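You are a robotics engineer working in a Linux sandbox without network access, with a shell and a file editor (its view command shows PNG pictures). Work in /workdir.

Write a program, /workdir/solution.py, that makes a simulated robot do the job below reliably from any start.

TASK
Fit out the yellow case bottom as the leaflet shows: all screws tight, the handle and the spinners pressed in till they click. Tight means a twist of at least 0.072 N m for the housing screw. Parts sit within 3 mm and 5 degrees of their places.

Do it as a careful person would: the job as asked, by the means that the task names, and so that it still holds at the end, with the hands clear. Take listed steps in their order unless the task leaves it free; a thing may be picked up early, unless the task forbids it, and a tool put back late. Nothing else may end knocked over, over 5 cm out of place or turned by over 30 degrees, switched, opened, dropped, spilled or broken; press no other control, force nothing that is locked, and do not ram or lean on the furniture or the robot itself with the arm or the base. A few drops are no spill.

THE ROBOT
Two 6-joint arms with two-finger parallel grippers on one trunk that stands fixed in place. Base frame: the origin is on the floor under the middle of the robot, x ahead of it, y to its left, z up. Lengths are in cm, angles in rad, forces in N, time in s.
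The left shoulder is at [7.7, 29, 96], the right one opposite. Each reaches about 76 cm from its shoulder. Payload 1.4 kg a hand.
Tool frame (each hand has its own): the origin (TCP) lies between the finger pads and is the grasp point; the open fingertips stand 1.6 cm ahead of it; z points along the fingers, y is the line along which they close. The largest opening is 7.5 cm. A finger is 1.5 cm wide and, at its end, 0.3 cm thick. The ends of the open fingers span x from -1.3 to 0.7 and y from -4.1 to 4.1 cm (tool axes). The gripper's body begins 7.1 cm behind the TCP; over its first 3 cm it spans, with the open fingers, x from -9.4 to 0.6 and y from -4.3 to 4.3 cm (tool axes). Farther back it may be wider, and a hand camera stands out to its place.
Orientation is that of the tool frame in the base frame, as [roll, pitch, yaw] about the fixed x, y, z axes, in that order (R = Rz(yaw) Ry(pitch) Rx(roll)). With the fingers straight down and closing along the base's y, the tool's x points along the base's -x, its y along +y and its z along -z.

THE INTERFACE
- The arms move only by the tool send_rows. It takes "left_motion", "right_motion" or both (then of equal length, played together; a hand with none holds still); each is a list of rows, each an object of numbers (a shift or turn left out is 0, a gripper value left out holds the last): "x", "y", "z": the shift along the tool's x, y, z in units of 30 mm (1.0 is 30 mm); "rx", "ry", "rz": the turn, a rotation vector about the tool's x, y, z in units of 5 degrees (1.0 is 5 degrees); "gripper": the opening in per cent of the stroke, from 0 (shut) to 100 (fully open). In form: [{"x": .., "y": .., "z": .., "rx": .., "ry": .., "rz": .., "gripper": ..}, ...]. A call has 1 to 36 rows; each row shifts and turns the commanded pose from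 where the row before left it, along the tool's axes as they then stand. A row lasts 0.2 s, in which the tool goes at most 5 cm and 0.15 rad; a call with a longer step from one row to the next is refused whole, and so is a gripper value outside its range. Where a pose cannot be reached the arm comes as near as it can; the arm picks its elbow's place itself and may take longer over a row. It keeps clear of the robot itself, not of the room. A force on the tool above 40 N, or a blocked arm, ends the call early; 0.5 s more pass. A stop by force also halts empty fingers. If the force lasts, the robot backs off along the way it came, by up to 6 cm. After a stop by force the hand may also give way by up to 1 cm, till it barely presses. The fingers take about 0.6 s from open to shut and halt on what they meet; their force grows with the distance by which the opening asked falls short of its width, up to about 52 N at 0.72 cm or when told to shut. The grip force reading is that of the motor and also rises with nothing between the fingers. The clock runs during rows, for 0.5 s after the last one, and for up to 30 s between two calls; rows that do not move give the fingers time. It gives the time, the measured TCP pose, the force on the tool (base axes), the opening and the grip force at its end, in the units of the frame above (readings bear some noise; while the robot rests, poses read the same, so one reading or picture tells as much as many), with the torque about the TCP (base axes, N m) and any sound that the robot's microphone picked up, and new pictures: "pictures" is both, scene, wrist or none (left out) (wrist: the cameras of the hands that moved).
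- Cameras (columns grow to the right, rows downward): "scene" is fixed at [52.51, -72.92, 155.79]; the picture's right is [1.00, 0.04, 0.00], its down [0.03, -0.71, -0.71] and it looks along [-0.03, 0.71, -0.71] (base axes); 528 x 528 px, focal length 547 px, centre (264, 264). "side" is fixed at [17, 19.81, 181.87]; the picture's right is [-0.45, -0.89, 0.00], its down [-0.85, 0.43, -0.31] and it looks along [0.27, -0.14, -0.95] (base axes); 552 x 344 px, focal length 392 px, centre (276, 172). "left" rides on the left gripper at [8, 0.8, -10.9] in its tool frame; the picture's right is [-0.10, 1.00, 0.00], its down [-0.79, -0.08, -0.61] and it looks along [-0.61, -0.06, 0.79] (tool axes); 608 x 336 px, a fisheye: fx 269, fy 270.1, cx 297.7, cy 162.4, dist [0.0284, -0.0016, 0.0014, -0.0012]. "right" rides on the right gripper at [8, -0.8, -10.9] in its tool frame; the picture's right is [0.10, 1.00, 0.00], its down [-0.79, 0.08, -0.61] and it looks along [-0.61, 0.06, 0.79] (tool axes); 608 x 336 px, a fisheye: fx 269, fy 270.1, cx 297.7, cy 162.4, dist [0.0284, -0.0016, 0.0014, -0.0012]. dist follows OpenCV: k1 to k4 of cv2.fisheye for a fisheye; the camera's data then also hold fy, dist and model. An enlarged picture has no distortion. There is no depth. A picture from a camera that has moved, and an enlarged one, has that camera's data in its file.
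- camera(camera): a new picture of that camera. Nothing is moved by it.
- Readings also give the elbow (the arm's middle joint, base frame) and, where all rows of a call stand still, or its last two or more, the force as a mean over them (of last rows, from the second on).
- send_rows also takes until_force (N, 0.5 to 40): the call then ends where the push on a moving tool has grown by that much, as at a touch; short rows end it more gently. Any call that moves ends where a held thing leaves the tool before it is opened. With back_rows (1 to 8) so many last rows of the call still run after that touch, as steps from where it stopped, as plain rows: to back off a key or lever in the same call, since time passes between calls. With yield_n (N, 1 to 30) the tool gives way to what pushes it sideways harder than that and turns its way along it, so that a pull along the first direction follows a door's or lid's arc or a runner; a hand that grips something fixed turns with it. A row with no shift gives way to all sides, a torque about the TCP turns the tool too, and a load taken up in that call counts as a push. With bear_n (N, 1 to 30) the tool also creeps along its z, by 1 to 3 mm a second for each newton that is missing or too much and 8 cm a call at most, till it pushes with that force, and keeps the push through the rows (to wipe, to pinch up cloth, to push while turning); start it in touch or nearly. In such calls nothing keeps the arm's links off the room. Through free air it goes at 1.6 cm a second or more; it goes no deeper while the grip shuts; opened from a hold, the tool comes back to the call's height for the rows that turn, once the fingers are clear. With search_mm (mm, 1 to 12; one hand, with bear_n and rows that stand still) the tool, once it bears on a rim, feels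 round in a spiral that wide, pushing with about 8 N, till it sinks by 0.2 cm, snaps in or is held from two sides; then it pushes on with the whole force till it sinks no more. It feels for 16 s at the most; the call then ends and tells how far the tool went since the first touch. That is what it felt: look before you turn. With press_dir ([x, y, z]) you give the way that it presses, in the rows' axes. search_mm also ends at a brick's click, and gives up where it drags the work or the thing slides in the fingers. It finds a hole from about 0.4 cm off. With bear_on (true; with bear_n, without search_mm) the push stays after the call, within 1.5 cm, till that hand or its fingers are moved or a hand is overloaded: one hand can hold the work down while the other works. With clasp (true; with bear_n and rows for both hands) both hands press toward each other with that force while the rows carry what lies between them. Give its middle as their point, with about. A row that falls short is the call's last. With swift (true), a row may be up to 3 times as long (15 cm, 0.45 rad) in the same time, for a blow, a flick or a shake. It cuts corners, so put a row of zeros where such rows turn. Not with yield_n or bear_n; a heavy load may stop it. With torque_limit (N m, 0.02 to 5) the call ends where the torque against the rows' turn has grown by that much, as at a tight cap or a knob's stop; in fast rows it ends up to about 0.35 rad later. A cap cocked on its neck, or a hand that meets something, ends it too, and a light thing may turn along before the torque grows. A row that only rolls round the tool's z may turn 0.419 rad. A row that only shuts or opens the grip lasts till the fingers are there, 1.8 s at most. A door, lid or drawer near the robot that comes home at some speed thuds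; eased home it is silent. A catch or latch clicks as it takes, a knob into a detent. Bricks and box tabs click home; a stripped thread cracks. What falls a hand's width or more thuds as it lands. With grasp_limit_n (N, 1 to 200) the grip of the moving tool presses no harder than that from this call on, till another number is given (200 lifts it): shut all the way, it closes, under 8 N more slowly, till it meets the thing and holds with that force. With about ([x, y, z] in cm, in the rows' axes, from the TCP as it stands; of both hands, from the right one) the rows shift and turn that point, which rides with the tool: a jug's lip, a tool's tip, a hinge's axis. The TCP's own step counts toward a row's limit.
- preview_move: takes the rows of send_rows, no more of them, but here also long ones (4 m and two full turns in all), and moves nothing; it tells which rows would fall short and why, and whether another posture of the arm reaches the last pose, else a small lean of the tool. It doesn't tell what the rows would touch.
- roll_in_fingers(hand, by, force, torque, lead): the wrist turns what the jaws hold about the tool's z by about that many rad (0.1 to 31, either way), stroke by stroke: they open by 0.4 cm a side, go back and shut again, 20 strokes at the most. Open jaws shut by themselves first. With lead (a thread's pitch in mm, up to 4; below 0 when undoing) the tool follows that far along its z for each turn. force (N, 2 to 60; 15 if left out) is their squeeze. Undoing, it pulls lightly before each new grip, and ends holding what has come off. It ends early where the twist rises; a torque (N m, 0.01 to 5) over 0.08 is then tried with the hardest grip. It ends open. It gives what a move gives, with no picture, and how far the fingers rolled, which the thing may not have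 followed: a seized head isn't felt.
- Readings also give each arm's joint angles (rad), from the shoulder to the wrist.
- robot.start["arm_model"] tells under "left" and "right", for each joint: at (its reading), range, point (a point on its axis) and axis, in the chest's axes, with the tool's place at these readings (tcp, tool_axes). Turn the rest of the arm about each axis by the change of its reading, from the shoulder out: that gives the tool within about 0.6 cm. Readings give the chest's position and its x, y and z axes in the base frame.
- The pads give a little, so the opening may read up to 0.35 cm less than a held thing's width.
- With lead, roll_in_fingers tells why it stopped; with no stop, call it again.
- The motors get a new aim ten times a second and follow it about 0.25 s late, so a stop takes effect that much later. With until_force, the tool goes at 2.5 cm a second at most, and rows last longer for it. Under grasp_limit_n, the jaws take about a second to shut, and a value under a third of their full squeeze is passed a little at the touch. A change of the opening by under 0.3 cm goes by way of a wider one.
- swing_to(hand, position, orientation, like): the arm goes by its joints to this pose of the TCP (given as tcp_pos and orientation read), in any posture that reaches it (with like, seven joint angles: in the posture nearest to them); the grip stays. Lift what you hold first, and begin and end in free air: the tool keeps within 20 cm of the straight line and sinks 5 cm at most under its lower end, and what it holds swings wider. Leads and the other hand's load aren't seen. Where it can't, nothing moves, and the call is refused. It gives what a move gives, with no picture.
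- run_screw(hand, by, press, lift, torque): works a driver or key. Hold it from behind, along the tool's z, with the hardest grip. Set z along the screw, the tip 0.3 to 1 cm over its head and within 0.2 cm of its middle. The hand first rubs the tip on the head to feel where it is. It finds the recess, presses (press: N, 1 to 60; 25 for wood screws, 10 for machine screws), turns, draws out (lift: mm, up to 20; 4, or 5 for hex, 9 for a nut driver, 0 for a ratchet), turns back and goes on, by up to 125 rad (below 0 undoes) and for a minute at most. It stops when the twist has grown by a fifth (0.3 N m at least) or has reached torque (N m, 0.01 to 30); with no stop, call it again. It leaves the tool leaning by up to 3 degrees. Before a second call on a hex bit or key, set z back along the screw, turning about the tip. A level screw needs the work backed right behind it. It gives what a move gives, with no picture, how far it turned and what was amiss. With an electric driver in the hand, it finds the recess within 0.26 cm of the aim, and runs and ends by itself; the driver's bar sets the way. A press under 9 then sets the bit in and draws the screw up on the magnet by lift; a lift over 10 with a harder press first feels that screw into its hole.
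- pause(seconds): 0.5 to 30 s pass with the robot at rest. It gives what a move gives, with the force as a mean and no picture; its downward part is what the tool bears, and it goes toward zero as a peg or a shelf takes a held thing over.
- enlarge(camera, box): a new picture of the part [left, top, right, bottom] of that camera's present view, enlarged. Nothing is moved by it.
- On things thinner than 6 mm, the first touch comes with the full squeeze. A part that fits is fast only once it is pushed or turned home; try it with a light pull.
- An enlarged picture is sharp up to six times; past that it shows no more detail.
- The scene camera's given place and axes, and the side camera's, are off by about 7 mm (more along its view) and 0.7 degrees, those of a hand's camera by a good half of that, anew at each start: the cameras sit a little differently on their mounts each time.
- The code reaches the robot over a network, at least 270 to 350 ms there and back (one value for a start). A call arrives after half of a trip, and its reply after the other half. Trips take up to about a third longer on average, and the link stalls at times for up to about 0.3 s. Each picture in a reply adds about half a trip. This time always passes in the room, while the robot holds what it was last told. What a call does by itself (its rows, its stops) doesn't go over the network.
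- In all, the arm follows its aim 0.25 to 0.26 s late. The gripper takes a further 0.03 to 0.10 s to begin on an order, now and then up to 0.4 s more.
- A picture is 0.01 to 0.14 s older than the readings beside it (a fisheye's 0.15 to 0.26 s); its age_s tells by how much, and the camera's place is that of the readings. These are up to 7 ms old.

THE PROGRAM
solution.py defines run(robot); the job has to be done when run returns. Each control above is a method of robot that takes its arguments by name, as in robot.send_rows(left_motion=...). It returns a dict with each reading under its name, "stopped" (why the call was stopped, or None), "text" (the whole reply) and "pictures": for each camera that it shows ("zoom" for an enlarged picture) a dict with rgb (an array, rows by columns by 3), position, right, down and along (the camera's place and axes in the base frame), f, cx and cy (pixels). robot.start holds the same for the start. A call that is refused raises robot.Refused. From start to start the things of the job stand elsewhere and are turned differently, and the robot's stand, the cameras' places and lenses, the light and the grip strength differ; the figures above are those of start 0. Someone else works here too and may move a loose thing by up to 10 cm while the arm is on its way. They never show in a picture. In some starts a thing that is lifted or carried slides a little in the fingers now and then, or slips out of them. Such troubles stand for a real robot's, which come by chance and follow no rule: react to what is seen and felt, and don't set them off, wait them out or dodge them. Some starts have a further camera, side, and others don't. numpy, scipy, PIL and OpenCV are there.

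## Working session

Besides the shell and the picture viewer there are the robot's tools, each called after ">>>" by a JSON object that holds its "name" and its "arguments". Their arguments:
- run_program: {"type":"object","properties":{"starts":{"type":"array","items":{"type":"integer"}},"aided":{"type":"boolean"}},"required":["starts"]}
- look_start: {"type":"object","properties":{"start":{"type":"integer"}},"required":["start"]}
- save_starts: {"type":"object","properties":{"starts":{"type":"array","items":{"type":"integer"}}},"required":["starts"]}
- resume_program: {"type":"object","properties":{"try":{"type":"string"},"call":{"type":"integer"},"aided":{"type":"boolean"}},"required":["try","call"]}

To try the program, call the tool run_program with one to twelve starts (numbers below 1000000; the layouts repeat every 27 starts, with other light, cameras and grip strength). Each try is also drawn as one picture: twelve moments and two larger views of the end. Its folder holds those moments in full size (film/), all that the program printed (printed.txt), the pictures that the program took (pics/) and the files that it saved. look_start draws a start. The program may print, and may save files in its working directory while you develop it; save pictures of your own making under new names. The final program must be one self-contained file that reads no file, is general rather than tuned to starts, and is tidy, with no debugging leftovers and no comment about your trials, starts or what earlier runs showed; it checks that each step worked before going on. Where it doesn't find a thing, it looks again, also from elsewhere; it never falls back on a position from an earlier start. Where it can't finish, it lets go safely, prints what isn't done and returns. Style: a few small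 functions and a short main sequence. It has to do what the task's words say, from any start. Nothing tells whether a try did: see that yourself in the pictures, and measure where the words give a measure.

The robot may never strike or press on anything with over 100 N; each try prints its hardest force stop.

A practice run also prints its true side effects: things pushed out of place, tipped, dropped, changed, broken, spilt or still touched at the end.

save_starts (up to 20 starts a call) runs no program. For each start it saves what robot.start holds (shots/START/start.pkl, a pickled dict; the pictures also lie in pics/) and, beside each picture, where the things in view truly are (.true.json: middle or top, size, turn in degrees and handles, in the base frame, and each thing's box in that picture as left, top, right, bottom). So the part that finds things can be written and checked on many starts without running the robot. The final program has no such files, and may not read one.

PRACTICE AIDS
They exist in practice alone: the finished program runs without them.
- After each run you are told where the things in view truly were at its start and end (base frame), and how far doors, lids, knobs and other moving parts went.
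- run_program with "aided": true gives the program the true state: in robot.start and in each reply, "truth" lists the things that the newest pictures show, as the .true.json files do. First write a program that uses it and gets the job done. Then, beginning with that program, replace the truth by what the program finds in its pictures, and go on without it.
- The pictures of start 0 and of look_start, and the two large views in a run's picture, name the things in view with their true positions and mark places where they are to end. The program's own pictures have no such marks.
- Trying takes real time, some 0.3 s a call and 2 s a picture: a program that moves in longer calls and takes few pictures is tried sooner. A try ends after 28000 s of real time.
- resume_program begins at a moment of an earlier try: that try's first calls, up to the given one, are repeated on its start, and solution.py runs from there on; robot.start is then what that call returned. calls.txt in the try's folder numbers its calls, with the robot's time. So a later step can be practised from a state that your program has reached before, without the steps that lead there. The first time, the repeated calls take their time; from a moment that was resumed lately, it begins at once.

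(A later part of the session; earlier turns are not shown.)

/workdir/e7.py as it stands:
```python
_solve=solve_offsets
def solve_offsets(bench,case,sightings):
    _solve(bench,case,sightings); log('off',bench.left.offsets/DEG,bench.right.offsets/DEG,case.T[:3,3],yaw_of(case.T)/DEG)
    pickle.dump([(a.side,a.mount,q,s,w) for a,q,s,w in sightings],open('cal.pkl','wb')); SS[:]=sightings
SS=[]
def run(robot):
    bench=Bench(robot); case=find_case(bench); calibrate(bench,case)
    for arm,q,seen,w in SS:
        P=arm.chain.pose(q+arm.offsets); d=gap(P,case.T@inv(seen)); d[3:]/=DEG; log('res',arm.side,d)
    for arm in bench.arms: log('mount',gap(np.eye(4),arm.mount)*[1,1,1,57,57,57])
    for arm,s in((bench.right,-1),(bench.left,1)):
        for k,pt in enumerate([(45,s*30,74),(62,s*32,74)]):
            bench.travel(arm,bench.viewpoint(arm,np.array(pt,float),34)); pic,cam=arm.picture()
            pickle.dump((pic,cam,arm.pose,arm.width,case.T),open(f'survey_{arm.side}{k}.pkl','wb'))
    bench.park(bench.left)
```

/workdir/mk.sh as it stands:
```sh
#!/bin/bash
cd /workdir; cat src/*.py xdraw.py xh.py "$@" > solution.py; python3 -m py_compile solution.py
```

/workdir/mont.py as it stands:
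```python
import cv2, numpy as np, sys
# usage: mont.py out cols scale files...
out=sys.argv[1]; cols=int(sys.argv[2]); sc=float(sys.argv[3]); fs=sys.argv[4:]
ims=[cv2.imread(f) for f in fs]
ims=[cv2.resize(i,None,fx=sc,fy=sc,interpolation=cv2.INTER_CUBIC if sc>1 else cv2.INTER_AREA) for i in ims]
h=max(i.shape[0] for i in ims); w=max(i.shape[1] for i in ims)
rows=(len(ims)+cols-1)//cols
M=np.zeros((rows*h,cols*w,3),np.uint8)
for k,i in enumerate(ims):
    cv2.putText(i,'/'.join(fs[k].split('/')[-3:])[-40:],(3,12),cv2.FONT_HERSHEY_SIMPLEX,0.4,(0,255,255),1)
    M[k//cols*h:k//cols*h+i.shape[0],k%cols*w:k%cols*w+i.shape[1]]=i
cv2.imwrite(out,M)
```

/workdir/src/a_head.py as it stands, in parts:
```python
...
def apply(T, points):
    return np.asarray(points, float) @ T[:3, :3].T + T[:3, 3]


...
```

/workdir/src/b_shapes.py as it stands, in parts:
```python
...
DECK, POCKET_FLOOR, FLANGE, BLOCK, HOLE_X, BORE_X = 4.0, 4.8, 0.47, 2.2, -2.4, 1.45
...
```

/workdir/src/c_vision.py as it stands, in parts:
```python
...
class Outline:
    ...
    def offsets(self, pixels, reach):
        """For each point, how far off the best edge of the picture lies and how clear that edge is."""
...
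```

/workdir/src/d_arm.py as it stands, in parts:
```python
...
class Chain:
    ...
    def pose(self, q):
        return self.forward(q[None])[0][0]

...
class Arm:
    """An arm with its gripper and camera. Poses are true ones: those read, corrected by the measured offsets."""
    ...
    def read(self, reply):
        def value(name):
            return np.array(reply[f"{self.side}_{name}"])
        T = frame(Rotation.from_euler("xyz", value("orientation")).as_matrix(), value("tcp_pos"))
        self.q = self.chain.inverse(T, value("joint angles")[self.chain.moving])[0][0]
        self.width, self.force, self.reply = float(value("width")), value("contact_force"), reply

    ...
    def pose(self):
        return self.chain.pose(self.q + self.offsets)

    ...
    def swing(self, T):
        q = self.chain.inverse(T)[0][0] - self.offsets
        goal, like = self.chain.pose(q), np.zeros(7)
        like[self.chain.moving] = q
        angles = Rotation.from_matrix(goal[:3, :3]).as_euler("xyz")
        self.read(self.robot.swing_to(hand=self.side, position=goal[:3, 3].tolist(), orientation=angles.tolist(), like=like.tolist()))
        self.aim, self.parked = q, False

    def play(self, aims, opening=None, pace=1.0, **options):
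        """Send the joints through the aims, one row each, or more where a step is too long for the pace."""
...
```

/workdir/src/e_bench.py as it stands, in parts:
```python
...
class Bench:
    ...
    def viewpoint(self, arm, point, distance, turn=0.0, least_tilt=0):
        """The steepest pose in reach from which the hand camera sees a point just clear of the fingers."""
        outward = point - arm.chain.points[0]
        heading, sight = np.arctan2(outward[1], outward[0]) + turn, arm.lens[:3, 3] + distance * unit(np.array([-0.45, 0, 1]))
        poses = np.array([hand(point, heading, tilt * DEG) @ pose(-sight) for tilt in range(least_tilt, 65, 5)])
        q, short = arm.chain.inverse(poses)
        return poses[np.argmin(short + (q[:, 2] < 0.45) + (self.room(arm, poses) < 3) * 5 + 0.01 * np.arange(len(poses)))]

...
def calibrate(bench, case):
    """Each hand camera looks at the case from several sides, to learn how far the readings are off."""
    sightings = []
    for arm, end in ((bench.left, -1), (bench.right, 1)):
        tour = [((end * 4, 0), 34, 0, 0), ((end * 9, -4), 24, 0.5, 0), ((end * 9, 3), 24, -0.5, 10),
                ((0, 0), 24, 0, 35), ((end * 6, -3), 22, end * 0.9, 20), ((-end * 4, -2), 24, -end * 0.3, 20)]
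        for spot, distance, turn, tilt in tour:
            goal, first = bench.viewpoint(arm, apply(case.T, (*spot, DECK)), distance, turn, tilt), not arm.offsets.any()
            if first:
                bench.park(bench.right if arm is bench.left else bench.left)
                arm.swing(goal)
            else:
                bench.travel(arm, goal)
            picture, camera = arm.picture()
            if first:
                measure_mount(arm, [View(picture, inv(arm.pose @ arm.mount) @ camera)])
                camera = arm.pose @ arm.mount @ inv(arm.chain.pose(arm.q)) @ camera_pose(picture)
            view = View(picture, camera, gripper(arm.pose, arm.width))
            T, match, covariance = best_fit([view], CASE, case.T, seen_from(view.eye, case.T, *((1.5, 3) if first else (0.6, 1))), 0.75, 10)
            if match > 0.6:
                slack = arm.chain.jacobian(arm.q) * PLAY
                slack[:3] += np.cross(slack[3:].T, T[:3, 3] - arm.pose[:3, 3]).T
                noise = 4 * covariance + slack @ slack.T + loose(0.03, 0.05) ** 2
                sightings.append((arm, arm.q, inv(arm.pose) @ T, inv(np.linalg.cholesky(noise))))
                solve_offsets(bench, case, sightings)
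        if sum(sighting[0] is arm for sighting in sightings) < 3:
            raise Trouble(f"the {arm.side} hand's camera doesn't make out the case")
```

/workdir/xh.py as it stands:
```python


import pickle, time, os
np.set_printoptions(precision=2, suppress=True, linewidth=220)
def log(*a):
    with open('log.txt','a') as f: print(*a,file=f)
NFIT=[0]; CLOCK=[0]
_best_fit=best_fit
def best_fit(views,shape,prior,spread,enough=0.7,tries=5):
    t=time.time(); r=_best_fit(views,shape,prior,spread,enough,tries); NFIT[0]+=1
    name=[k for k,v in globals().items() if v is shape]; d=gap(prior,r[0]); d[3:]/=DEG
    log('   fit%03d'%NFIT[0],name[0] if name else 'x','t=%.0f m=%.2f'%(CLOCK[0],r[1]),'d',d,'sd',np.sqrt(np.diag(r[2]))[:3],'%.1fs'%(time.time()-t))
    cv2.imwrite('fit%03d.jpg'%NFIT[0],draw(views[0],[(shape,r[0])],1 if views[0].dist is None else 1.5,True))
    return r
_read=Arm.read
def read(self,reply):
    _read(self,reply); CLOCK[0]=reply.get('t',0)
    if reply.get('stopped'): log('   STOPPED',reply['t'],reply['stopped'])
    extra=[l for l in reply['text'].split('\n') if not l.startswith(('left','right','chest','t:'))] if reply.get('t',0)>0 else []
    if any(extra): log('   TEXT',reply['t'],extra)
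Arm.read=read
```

```bash
cd /workdir && cat runs/011_start12/log.txt | cut -c1-150; python3 mont.py /tmp/a.png 3 0.62 runs/011_start12/fit00[1-6].jpg runs/011_start7/fit0{08,09,11}.jpg
```

```text
   fit001 x t=7 m=0.90 d [-0.06 -0.04 -0.18  0.33 -0.62 -0.12] sd [0.02 0.01 0.04] 0.3s
   fit002 CASE t=7 m=0.88 d [-5.59  2.91 -3.7   4.32  7.55 -1.76] sd [0.03 0.03 0.05] 0.3s
off [-0.4  -2.18 -2.73 -3.56 -0.46  0.62] [-0. -0. -0.  0. -0.  0.] [55.72  2.83 74.28] -93.79817148617393
   fit003 CASE t=10 m=0.12 d [-0.3   0.36 -0.15 -0.35  0.2   2.19] sd [0.07 0.05 0.07] 2.4s
   fit004 CASE t=16 m=0.72 d [ 2.91 -0.78  3.28 -0.94 -3.4   0.26] sd [0.02 0.02 0.02] 3.0s
off [ -0.27   8.88  -0.64 -16.41   0.07  -0.35] [-0.  0. -0.  0. -0. -0.] [60.08  1.29 66.7 ] -94.71302734756816
   fit005 CASE t=20 m=0.19 d [-0.25  0.85  0.56 -0.58 -1.06  1.74] sd [0.08 0.04 0.04] 3.4s
   fit006 CASE t=26 m=0.74 d [ 0.78  0.21  0.56 -0.18 -3.63  0.15] sd [0.02 0.02 0.02] 1.8s
off [  0.43  10.47   0.21 -16.71  -0.35   2.56] [ 0. -0.  0. -0.  0. -0.] [59.21  1.1  64.95] -92.44610539081611
   fit007 CASE t=31 m=0.81 d [-0.59 -1.77  0.27 -1.45 -0.59 -0.17] sd [0.02 0.01 0.02] 0.2s
off [ -0.3    9.78   2.91 -18.14  -0.55   0.89] [ 0.  0. -0. -0.  0. -0.] [58.84  1.71 64.42] -93.24210641706823
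```

View /tmp/a.png

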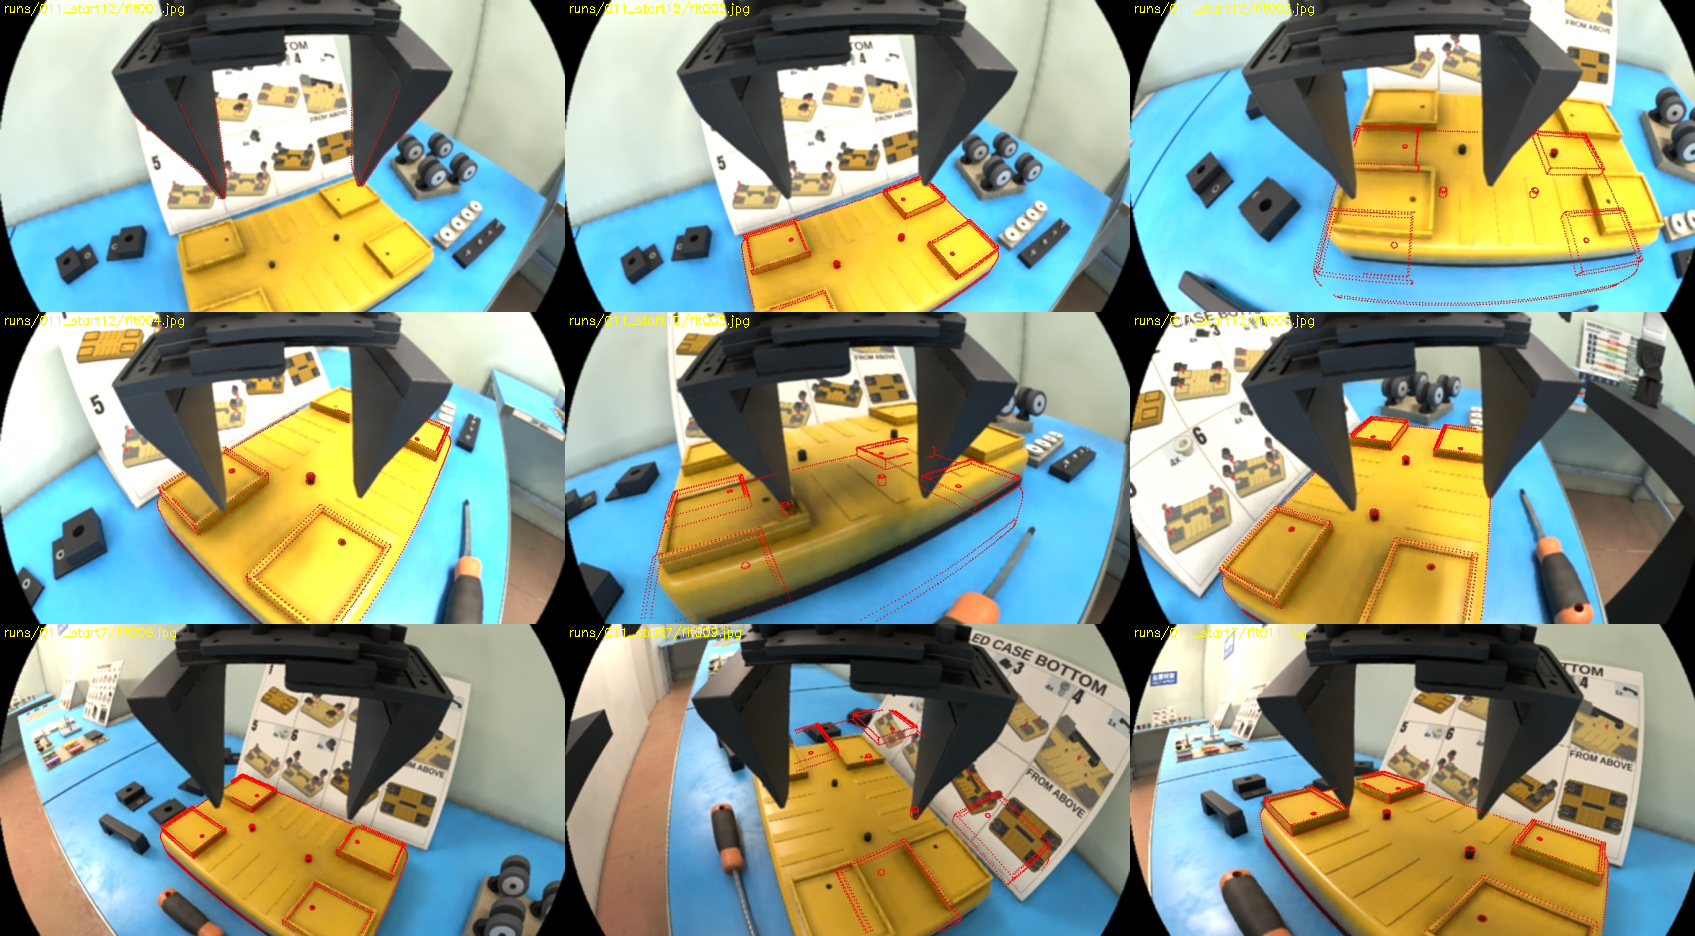

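```bash
cd /workdir && python3 - <<'E'
s=open('/workdir/src/d_arm.py').read()
s=s.replace('''        self.aim, self.parked = q, False

''','''        self.aim = q
        self.play([q] * 3)

''')
open('/workdir/src/d_arm.py','w').write(s)
s=open('/workdir/src/e_bench.py').read()
s=s.replace('''        for spot, distance, turn, tilt in tour:
            goal, first = bench.viewpoint(arm, apply(case.T, (*spot, DECK)), distance, turn, tilt), not arm.offsets.any()
''','''        for stop, (spot, distance, turn, tilt) in enumerate(tour):
            goal, first = bench.viewpoint(arm, apply(case.T, (*spot, DECK)), distance, turn, tilt), stop == 0
''').replace("+ [aim]\n","+ [aim] * 3\n")
open('/workdir/src/e_bench.py','w').write(s)
E
cat >> xh.py <<'E'
_picture=Arm.picture
def picture(self,*a):
    p,c=_picture(self,*a); d=np.linalg.norm(np.array(p['position'])-(self.chain.pose(self.q)@self.lens)[:3,3])
    if d>0.06: log('   MOVED since reading %.2f'%d,p.get('age_s'))
    return p,c
Arm.picture=picture
E
./mk.sh e7.py
```

```text
(no output)
```

>>> {"name": "run_program", "arguments": {"starts": [7,12,2], "aided": true}}

```text
start 7: the program ran to its end; ended at 97 s after 50 calls; force stops 0; side effects: none; picture: runs/012_start7/film.png
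truly, at the start (base frame, cm): case bottom middle [56.7, 4.1, 76.6], turned -94.0 degrees; swivel bush middle [47.0, -21.3, 75.2], turned -85.0 degrees; swivel bush middle [47.3, -25.3, 75.2], turned -85.0 degrees; wheel housing middle [53.6, 28.4, 75.1], turned -96.0 degrees; wheel housing middle [51.9, 39.5, 75.1], turned 92.0 degrees; swivel bush middle [47.6, -29.3, 75.2], turned -85.0 degrees; wheel housing middle [63.9, 30.8, 75.1], turned -83.0 degrees; swivel bush middle [47.9, -33.3, 75.2], turned -85.0 degrees; wheel housing middle [76.6, 33.6, 75.1], turned 126.0 degrees; twin spinner middle [57.0, -28.3, 78.3], turned -104.0 degrees; twin spinner middle [54.7, -37.0, 78.3], turned -104.0 degrees; twin spinner middle [65.7, -30.6, 78.3], turned -104.0 degrees; twin spinner middle [63.4, -39.3, 78.3], turned -104.0 degrees; grab handle middle [44.0, 29.8, 75.6], turned -80.0 degrees; cross screwdriver middle [41.5, 2.5, 75.5], turned -89.0 degrees; screw rack middle [40.1, -29.2, 74.6], turned -82.0 degrees
truly, at the end (base frame, cm): case bottom middle [56.7, 4.1, 76.6], turned -94.0 degrees; swivel bush middle [47.0, -21.3, 75.2], turned -85.0 degrees; swivel bush middle [47.3, -25.3, 75.2], turned -85.0 degrees; wheel housing middle [53.6, 28.4, 75.1], turned -96.0 degrees; wheel housing middle [51.9, 39.5, 75.1], turned 92.0 degrees; swivel bush middle [47.6, -29.3, 75.2], turned -85.0 degrees; wheel housing middle [63.9, 30.8, 75.1], turned -83.0 degrees; swivel bush middle [47.9, -33.3, 75.2], turned -85.0 degrees; wheel housing middle [76.6, 33.6, 75.1], turned 126.0 degrees; twin spinner middle [57.0, -28.3, 78.3], turned -104.0 degrees; twin spinner middle [54.7, -37.0, 78.3], turned -104.0 degrees; twin spinner middle [65.7, -30.6, 78.3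], turned -104.0 degrees; twin spinner middle [63.4, -39.3, 78.3], turned -104.0 degrees; grab handle middle [44.0, 29.8, 75.6], turned -80.0 degrees; screw rack middle [40.1, -29.2, 74.6], turned -82.0 degrees; bush rack middle [47.5, -27.3, 74.6], turned -85.0 degrees

start 12: the program ran to its end; ended at 95 s after 50 calls; force stops 0; side effects: none; picture: runs/012_start12/film.png
truly, at the start (base frame, cm): case bottom middle [55.2, 2.3, 76.6], turned -93.0 degrees; swivel bush middle [45.9, -20.6, 75.2], turned -89.0 degrees; swivel bush middle [45.9, -24.6, 75.2], turned -89.0 degrees; wheel housing middle [50.5, 29.6, 75.1], turned -121.0 degrees; wheel housing middle [53.7, 42.0, 75.1], turned 58.0 degrees; swivel bush middle [46.0, -28.6, 75.2], turned -89.0 degrees; wheel housing middle [71.5, 28.7, 75.1], turned -102.0 degrees; swivel bush middle [46.0, -32.6, 75.2], turned -89.0 degrees; wheel housing middle [70.9, 39.1, 75.1], turned 115.0 degrees; twin spinner middle [56.4, -27.5, 78.3], turned -110.0 degrees; twin spinner middle [53.2, -36.0, 78.3], turned -110.0 degrees; twin spinner middle [64.8, -30.6, 78.3], turned -110.0 degrees; housing screw middle [39.9, -32.7, 75.2], turned -95.0 degrees; twin spinner middle [61.7, -39.1, 78.3], turned -110.0 degrees; grab handle middle [38.0, 30.4, 75.6], turned -101.0 degrees; cross screwdriver middle [38.2, 4.6, 75.5], turned -82.0 degrees
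truly, at the end (base frame, cm): case bottom middle [55.2, 2.3, 76.6], turned -93.0 degrees; swivel bush middle [45.9, -20.6, 75.2], turned -89.0 degrees; swivel bush middle [45.9, -24.6, 75.2], turned -89.0 degrees; wheel housing middle [50.5, 29.6, 75.1], turned -121.0 degrees; wheel housing middle [53.7, 42.0, 75.1], turned 58.0 degrees; swivel bush middle [46.0, -28.6, 75.2], turned -89.0 degrees; wheel housing middle [71.5, 28.7, 75.1], turned -102.0 degrees; swivel bush middle [46.0, -32.6, 75.2], turned -89.0 degrees; wheel housing middle [70.9, 39.1, 75.1], turned 115.0 degrees; twin spinner middle [56.4, -27.5, 78.3], turned -110.0 degrees; twin spinner middle [53.2, -36.0, 78.3], turned -110.0 degrees; twin spinner middle [64.8, -30.6, 78.3], turned -110.0 degrees; housing screw middle [39.9, -32.7, 75.2], turned -95.0 degrees; twin spinner middle [61.7, -39.1, 78.3], turned -110.0 degrees; grab handle middle [38.0, 30.4, 75.6], turned -101.0 degrees; screw rack middle [40.4, -26.7, 74.6], turned -95.0 degrees

start 2: the program ran to its end; ended at 99 s after 50 calls; force stops 0; side effects: none; picture: runs/012_start2/film.png
truly, at the start (base frame, cm): case bottom middle [56.5, 3.6, 76.6], turned -90.0 degrees; swivel bush middle [46.0, -17.5, 75.2], turned -92.0 degrees; swivel bush middle [45.8, -21.5, 75.2], turned -92.0 degrees; wheel housing middle [50.7, 28.7, 75.1], turned -88.0 degrees; wheel housing middle [51.7, 39.4, 75.1], turned 94.0 degrees; swivel bush middle [45.7, -25.5, 75.2], turned -92.0 degrees; wheel housing middle [64.1, 30.8, 75.1], turned -101.0 degrees; swivel bush middle [45.5, -29.5, 75.2], turned -92.0 degrees; wheel housing middle [75.4, 35.3, 75.1], turned 61.0 degrees; twin spinner middle [55.9, -29.4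, 78.3], turned -97.0 degrees; twin spinner middle [54.8, -38.3, 78.3], turned -97.0 degrees; housing screw middle [37.2, -23.1, 75.2], turned -99.0 degrees; twin spinner middle [64.9, -30.6, 78.3], turned -97.0 degrees; housing screw middle [36.6, -27.1, 75.2], turned -99.0 degrees; twin spinner middle [63.7, -39.5, 78.3], turned -97.0 degrees; grab handle middle [39.9, 27.6, 75.6], turned -116.0 degrees
truly, at the end (base frame, cm): case bottom middle [56.5, 3.6, 76.6], turned -90.0 degrees; swivel bush middle [46.0, -17.5, 75.2], turned -92.0 degrees; swivel bush middle [45.8, -21.5, 75.2], turned -92.0 degrees; wheel housing middle [50.7, 28.7, 75.1], turned -88.0 degrees; wheel housing middle [51.7, 39.4, 75.1], turned 94.0 degrees; swivel bush middle [45.7, -25.5, 75.2], turned -92.0 degrees; wheel housing middle [64.1, 30.8, 75.1], turned -101.0 degrees; swivel bush middle [45.5, -29.5, 75.2], turned -92.0 degrees; wheel housing middle [75.4, 35.3, 75.1], turned 61.0 degrees; housing screw middle [38.5, -15.2, 75.2], turned -99.0 degrees; twin spinner middle [55.9, -29.4, 78.3], turned -97.0 degrees; housing screw middle [37.9, -19.2, 75.2], turned -99.0 degrees; twin spinner middle [54.8, -38.3, 78.3], turned -97.0 degrees; twin spinner middle [64.9, -30.6, 78.3], turned -97.0 degrees; twin spinner middle [63.7, -39.5, 78.3], turned -97.0 degrees; grab handle middle [39.9, 27.6, 75.6], turned -116.0 degrees
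```

```bash
cd /workdir && for s in 7 12 2; do echo; grep -v '^off' runs/012_start$s/log.txt | cut -c1-130 | grep -v "CASE.*m=0.[789]"; grep '^off' runs/012_start$s/log.txt | tail -1; done
```

```text
   fit001 x t=10 m=0.70 d [ 0.37 -0.13 -0.54 -0.1  -0.21  0.02] sd [0.02 0.01 0.04] 0.1s
   fit004 CASE t=17 m=0.69 d [ 0.12 -0.2   0.1  -0.4   0.01 -0.11] sd [0.02 0.03 0.03] 1.9s
   fit006 CASE t=28 m=0.68 d [-0.03 -0.02 -0.   -0.05 -0.05 -0.02] sd [0.02 0.03 0.02] 2.0s
   fit008 x t=48 m=0.77 d [ 0.02  0.31 -0.19 -0.13 -0.46 -0.18] sd [0.02 0.01 0.05] 0.1s
   MOVED since reading 0.07 0.213
res left [-0.   -0.23  0.09  0.04  0.02 -0.02]
res left [-0.02 -0.11  0.07 -0.01 -0.16 -0.07]
res left [-0.16 -0.14  0.04  0.24  0.13  0.02]
res left [ 0.08  0.17 -0.11  0.08 -0.01  0.12]
res left [ 0.01 -0.04  0.02  0.02  0.01  0.03]
res left [ 0.06  0.17 -0.05  0.04 -0.13  0.08]
res right [-0.05  0.21  0.04  0.    0.13  0.23]
res right [ 0.02  0.19  0.09 -0.06 -0.1   0.01]
res right [ 0.05 -0.09 -0.05  0.12 -0.3  -0.11]
res right [ 0.1  -0.14 -0.04 -0.04 -0.06 -0.16]
res right [-0.16  0.08  0.05 -0.06  0.09  0.11]
res right [ 0.1  -0.17 -0.13 -0.12 -0.12 -0.04]
mount [-0.37  0.13  0.54  0.1   0.21 -0.02]
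mount [-0.01 -0.31  0.18  0.13  0.46  0.18]
off [-1.83 -0.27  0.43  0.63  1.5  -2.15] [ 2.07  0.5  -1.19 -3.12  0.96  4.66] [57.41  6.33 74.01] -91.24684598885383

   fit001 x t=10 m=0.75 d [ 0.46 -0.15 -0.57  0.4  -0.17 -0.1 ] sd [0.02 0.01 0.04] 0.1s
   MOVED since reading 0.06 0.17
   fit008 x t=47 m=0.88 d [-0.47  0.04 -0.08 -0.23 -0.5   0.14] sd [0.02 0.01 0.05] 0.1s
   MOVED since reading 0.11 0.17
res left [ 0.07 -0.14 -0.01  0.21  0.2   0.04]
res left [-0.03 -0.21  0.13  0.11 -0.09 -0.04]
res left [-0.12 -0.13  0.01 -0.   -0.06  0.05]
res left [ 0.05  0.14 -0.05  0.13 -0.12  0.12]
res left [-0.   -0.06  0.04 -0.2  -0.18  0.12]
res left [ 0.02  0.21 -0.12  0.19 -0.16  0.16]
res right [-0.05  0.24  0.18 -0.07  0.13  0.06]
res right [ 0.02  0.07  0.15 -0.09  0.16 -0.07]
res right [-0.09  0.07 -0.06  0.03 -0.01 -0.01]
res right [ 0.07 -0.17 -0.06 -0.2  -0.08 -0.24]
res right [ 0.06  0.01  0.07  0.03 -0.04  0.02]
res right [ 0.02 -0.17 -0.08 -0.16 -0.02 -0.16]
mount [-0.46  0.15  0.57 -0.4   0.17  0.1 ]
mount [ 0.47 -0.04  0.07  0.23  0.5  -0.14]
off [ 0.9  -0.17  0.14 -4.41 -0.39  1.06] [-1.48 -0.42  0.99 -1.75  0.19 -1.72] [56.57  1.   73.84] -94.33658615260099

   MOVED since reading 0.08 0.185
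   fit001 x t=11 m=0.79 d [-0.02  0.21 -0.14 -0.02 -0.29 -0.17] sd [0.02 0.02 0.05] 0.1s
   MOVED since reading 0.07 0.163
   MOVED since reading 0.07 0.167
   fit004 CASE t=18 m=0.69 d [ 0.09 -0.01  0.02  0.03 -0.01 -0.07] sd [0.02 0.03 0.03] 2.1s
   MOVED since reading 0.10 0.186
   MOVED since reading 0.07 0.161
   fit006 CASE t=29 m=0.66 d [-0.13  0.01 -0.03  0.13  0.28 -0.09] sd [0.02 0.03 0.02] 1.9s
   fit008 x t=48 m=0.73 d [-0.28  0.01  0.37  0.29 -0.17 -0.24] sd [0.02 0.01 0.05] 0.1s
   MOVED since reading 0.08 0.174
   MOVED since reading 0.07 0.168
   MOVED since reading 0.08 0.169
res left [ 0.04 -0.19 -0.05  0.18  0.21 -0.03]
res left [-0.02 -0.18  0.12  0.14  0.02  0.02]
res left [-0.09 -0.1   0.05  0.12 -0.15  0.1 ]
res left [ 0.01  0.15 -0.02  0.18 -0.09  0.29]
res left [ 0.02 -0.07  0.02 -0.1  -0.32  0.14]
res left [ 0.02  0.2  -0.13  0.15 -0.11  0.19]
res right [-0.08  0.22  0.12 -0.04  0.02  0.14]
res right [ 0.04  0.2   0.13  0.09 -0.02 -0.  ]
res right [ 0.01 -0.11 -0.06 -0.16 -0.22 -0.15]
res right [ 0.1  -0.16 -0.1  -0.15 -0.08 -0.25]
res right [-0.04  0.07  0.09  0.23  0.22  0.07]
res right [-0.   -0.17 -0.1  -0.22 -0.11 -0.16]
mount [ 0.02 -0.21  0.14  0.02  0.29  0.16]
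mount [ 0.28 -0.01 -0.37 -0.29  0.17  0.24]
off [ 1.65 -0.27  0.17 -3.71  1.01  0.51] [-1.49 -0.45  1.19 -1.04  0.35 -0.69] [57.53  2.29 73.87] -91.35261101277538
```

```bash
cd /workdir && ls && wc -l src/*.py
```

```text
__pycache__
ba1.py
cal0.pkl
dev.py
e1.py
e2.py
e3.py
e4.py
e5.py
e6.py
e7.py
fake.py
geo.py
kin.py
lib0.py
mk.sh
models0.py
mont.py
pics
plot.py
runs
shots
solution.py
src
start0
t1.py
t10.py
t11.py
t12.py
t13.py
t14.py
t15.py
t2.py
t3.py
t4.py
t5.py
t6.py
t7.py
t8.py
t9.py
tools_leaf.py
xdraw.py
xh.py
   73 src/a_head.py
  125 src/b_shapes.py
  235 src/c_vision.py
  142 src/d_arm.py
  190 src/e_bench.py
  765 total
```

```bash
cd /workdir && cat src/a_head.py src/b_shapes.py
```

```text
import cv2
import numpy as np
from scipy.optimize import least_squares
from scipy.spatial import ConvexHull
from scipy.spatial.transform import Rotation

DEG = np.pi / 180
UP = np.array([0.0, 0.0, 1.0])


# ---------------------------------------------------------------- poses (4 x 4 matrices, cm)

def pose(shift=(0, 0, 0), turn=(0, 0, 0)):
    T = np.eye(4)
    T[:3, :3] = Rotation.from_rotvec(turn).as_matrix()
    T[:3, 3] = shift
    return T


def frame(axes, origin):
    return pose(origin, Rotation.from_matrix(axes).as_rotvec())


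def hand(position, heading, tilt):
    """Tool pose with the fingers down, leaning forward by tilt in the direction of heading."""
    return pose(position, heading * UP) @ pose(turn=(0, np.pi - tilt, 0))


def flat(x=0.0, y=0.0, z=0.0, yaw=0.0):
    return pose((x, y, z), yaw * UP)


def inv(T):
    return np.linalg.inv(T)


def apply(T, points):
    return np.asarray(points, float) @ T[:3, :3].T + T[:3, 3]


def yaw_of(T):
    return np.arctan2(T[1, 0], T[0, 0])


def wrap(angle):
    return (angle + np.pi) % (2 * np.pi) - np.pi


def unit(v):
    return v / (np.linalg.norm(v, axis=-1, keepdims=True) + 1e-12)


def gap(A, B):
    """Shift and turn, in base axes, that take pose A to pose B."""
    return np.r_[B[:3, 3] - A[:3, 3], Rotation.from_matrix(B[:3, :3] @ A[:3, :3].T).as_rotvec()]


def nudged(T, step):
    """Pose T shifted and turned about its own origin, in base axes."""
    out = pose(turn=step[3:]) @ T
    out[:3, 3] = T[:3, 3] + step[:3]
    return out




def raised(T, height):
    return flat(z=height) @ T


def between(A, B, count):
    """So many poses on the straight way from A to B, the last being B."""
    return np.array([nudged(A, gap(A, B) * (k + 1) / count) for k in range(count)])
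# ---------------------------------------------------------------- shapes of the things

DARK, YELLOW, BLUE, LIGHT, WOOD, HUB, STEEL, BLACK = range(8)


class Shape:
    """A union of convex solids, each given as (corner points, tone), with points along its edges."""

    def __init__(self, solids, spacing=0.3):
        self.solids, self.hulls, rows = solids, [], []
        self.boxes = np.array([(points.min(axis=0), points.max(axis=0)) for points, _ in solids])
        self.low, self.high = self.boxes[:, 0].min(axis=0), self.boxes[:, 1].max(axis=0)
        for points, tone in solids:
            hull = ConvexHull(points)
            middle = (hull.min_bound + hull.max_bound) / 2
            self.hulls.append((np.unique(hull.equations.round(6), axis=0), tone, middle,
                               np.linalg.norm(hull.points - middle, axis=1).max()))
            for i, k in np.argwhere(hull.neighbors > np.arange(len(hull.neighbors))[:, None]):
                n1, n2 = hull.equations[[i, hull.neighbors[i, k]], :3]
                a, b = hull.points[np.delete(hull.simplices[i], k)]
                length = np.linalg.norm(b - a)
                if n1 @ n2 < 0.9999 and length > 0.03:
                    count = int(np.ceil(length / spacing))
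                    rows += [np.r_[a + (b - a) * (j + 0.5) / count, (b - a) / length, n1, n2] for j in range(count)]
        self.points, self.tangents, self.normals1, self.normals2 = np.split(np.array(rows), 4, axis=1)

    def cast(self, eye, rays):
        """Distance, tone and face normal of the first hit of each ray, all in the shape's axes."""
        depth, tones, faces = np.full(len(rays), np.inf), np.full(len(rays), BLUE), np.zeros((len(rays), 3))
        for planes, tone, middle, radius in self.hulls:
            near = np.flatnonzero((middle - eye) @ (middle - eye) - (rays @ (middle - eye)) ** 2 < radius ** 2)
            slope = rays[near] @ planes[:, :3].T + 1e-12
            reach = -(planes[:, :3] @ eye + planes[:, 3]) / slope
            entry = np.where(slope < 0, reach, -np.inf)
            first = entry.max(axis=1)
            hit = (first > 0) & (first < np.where(slope > 0, reach, np.inf).min(axis=1)) & (first < depth[near])
            depth[near[hit]], tones[near[hit]] = first[hit], tone
            faces[near[hit]] = planes[entry[hit].argmax(axis=1), :3]
        return depth, tones, faces


def box(xs, ys, zs):
    return np.array([(x, y, z) for x in xs for y in ys for z in zs], float)


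def lathe(profile, x=0.0, y=0.0, sides=20):
    """Points of a body turned about the vertical through (x, y); the profile lists (radius, z)."""
    angles = np.arange(sides) * 2 * np.pi / sides
    return np.array([(x + r * np.cos(a), y + r * np.sin(a), z) for r, z in profile for a in angles])


def disc(radius, z, x=0.0, y=0.0, sides=20):
    return lathe([(radius, z - 0.02), (radius, z + 0.004)], x, y, sides)




def rounded(xs, ys, zs, radius):
    """Points of a box with rounded edges."""
    core = box(*[(low + radius, high - radius) for low, high in (xs, ys, zs)])
    return (core[:, None] + radius * unit(box(*[(-1, 0, 1)] * 3))).reshape(-1, 3)


def moved(solids, T):
    return [(apply(T, points), tone) for points, tone in solids]


DECK, POCKET_FLOOR, FLANGE, BLOCK, HOLE_X, BORE_X = 4.0, 4.8, 0.47, 2.2, -2.4, 1.45
POCKETS = [flat(end * 11.8, side * 6.2, POCKET_FLOOR, np.pi * (end < 0)) for end in (1, -1) for side in (1, -1)]


def case_solids():
    arc = np.linspace(0, np.pi / 2, 6)
    profile = [(2.0, 0.0)] + [(1.3 + 0.7 * np.cos(a), DECK - 0.7 + 0.7 * np.sin(a)) for a in arc]
    corner = np.array([(15 + r * np.cos(a), 8.5 + r * np.sin(a), z) for r, z in profile for a in arc])
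    solids = [(np.concatenate([corner * signs for signs in box((-1, 1), (-1, 1), (1,))]), YELLOW),
              (box((-15, 15), (-10.505, 10.505), (0, 1.1)), DARK), (box((-17.005, 17.005), (-8.5, 8.5), (0, 1.1)), DARK)]
    solids += [(lathe([(0.4, DECK), (0.4, 4.8), (0.3, 4.9)], x, 0, 12), DARK) for x in (-5, 5)]
    wall = [(0.45, 0), (0.45, 0.4), (0.2, 0.4), (0.06, 0.2), (0.06, 0)]
    pocket = [(box((-4.15, 4.15), (-3.25, 3.25), (DECK - POCKET_FLOOR, 0)), YELLOW), (disc(0.27, 0, HOLE_X, 0, 12), DARK)]
    for k in (-1, 1):
        pocket.append((np.array([(k * (3.7 + out), y, z) for out, z in wall for y in (-3.25, 3.25)]), YELLOW))
        pocket.append((np.array([(x, k * (2.8 + out), z) for out, z in wall for x in (-4.15, 4.15)]), YELLOW))
    return solids + [solid for T in POCKETS for solid in moved(pocket, T)]


def spinner_solids():
    def turned(profile):
        return lathe(profile, sides=28)[:, [0, 2, 1]] + (1.6, 0, 3.6)
    solids = [(lathe([(1.4, 0), (1.4, 0.7)]), DARK), (lathe([(0.45, 0), (0.45, -1.8)], sides=12), STEEL),
              (np.vstack([turned([(1, -0.55), (1, 0.55)]), box((-0.8, 0.8), (-0.55, 0.55), (0.7,))]), DARK)]
    for k in (-1, 1):
        solids += [(turned([(2.3, k * 2.15), (2.44, k * 2.09), (2.5, k * 1.95), (2.5, k * 0.85), (2.44, k * 0.71), (2.3, k * 0.65)]), DARK),
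                   (turned([(1.7, k * 2.13), (1.7, k * 2.154)]), HUB), (turned([(0.5, k * 2.13), (0.5, k * 2.158)]), DARK)]
    return solids


def finger_solids():
    """The finger on the tool's +y side, its inner face at y = 0."""
    def section(z, inner, front, back, inset=0.0):
        return [(x, y, z) for x, outer in ((0.6 - inset, front), (-0.93 - 0.7 * (1.6 - z) + inset, back)) for y in (inner, outer)]
    knee = section(-0.98, 0, 0.67, 0.6)
    return [(np.array(section(1.6, 0, 0.24, 0.24, 0.12) + section(1.48, 0, 0.27, 0.27) + knee), DARK),
            (np.array(knee + section(-5.3, 0.27, 2.38, 1.9)), DARK)]


CASE, SPINNER = Shape(case_solids()), Shape(spinner_solids())
HOUSING = Shape([(box((-3.7, -0.8), (-2.8, 2.8), (0, FLANGE)), DARK), (box((-0.8, 3.7), (-2.8, 2.8), (0, BLOCK)), DARK),
                 (disc(0.84, BLOCK, BORE_X), BLACK), (disc(0.66, FLANGE, HOLE_X, 0, 16), LIGHT),
                 (disc(0.3, FLANGE + 0.004, HOLE_X, 0, 12), DARK)], 0.2)
HANDLE = Shape([(rounded((-6.2, 6.2), (-1.2, 1.2), (2.3, 3.3), 0.37), DARK)]
               + [(box(xs, (-1.2, 1.2), (0, 2.4)), DARK) for xs in ((-6.2, -3.8), (3.8, 6.2))])
SCREW = Shape([(lathe([(0.45, 0), (0.45, 0.35), (0.37, 0.45)], sides=16), STEEL),
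               (lathe([(0.23, 0), (0.23, -1.15)], sides=12), STEEL)], 0.06)
BUSH = Shape([(lathe([(1.3, 0), (1.3, 0.4)], sides=24), LIGHT), (lathe([(0.8, 0), (0.8, -1.2)]), LIGHT), (disc(0.56, 0.4), STEEL)], 0.15)
SCREW_RACK = Shape([(box((-7.8, 7.8), (-1.6, 1.6), (0, 1.2)), DARK)])
BUSH_RACK = Shape([(box((-7.8, 7.8), (-1.6, 1.6), (0, 1.2)), WOOD)])
SPINNER_RACK = Shape([(box((-6.2, 6.2), (-6.2, 6.2), (0, 2.2)), WOOD)])
FINGERS = [Shape([(points * (1, k, 1), tone) for points, tone in finger_solids()], 0.15) for k in (-1, 1)]
PALM = Shape([(box((-9.4, 0.6), (-6.4, 6.4), (-12, -5.3)), DARK)], 20)


def gripper(T, width):
    """The shapes of a gripper at tool pose T, with their poses."""
    return [(finger, T @ flat(y=k * (width / 2 + 0.04))) for k, finger in zip((-1, 1), FINGERS)] + [(PALM, T)]
```

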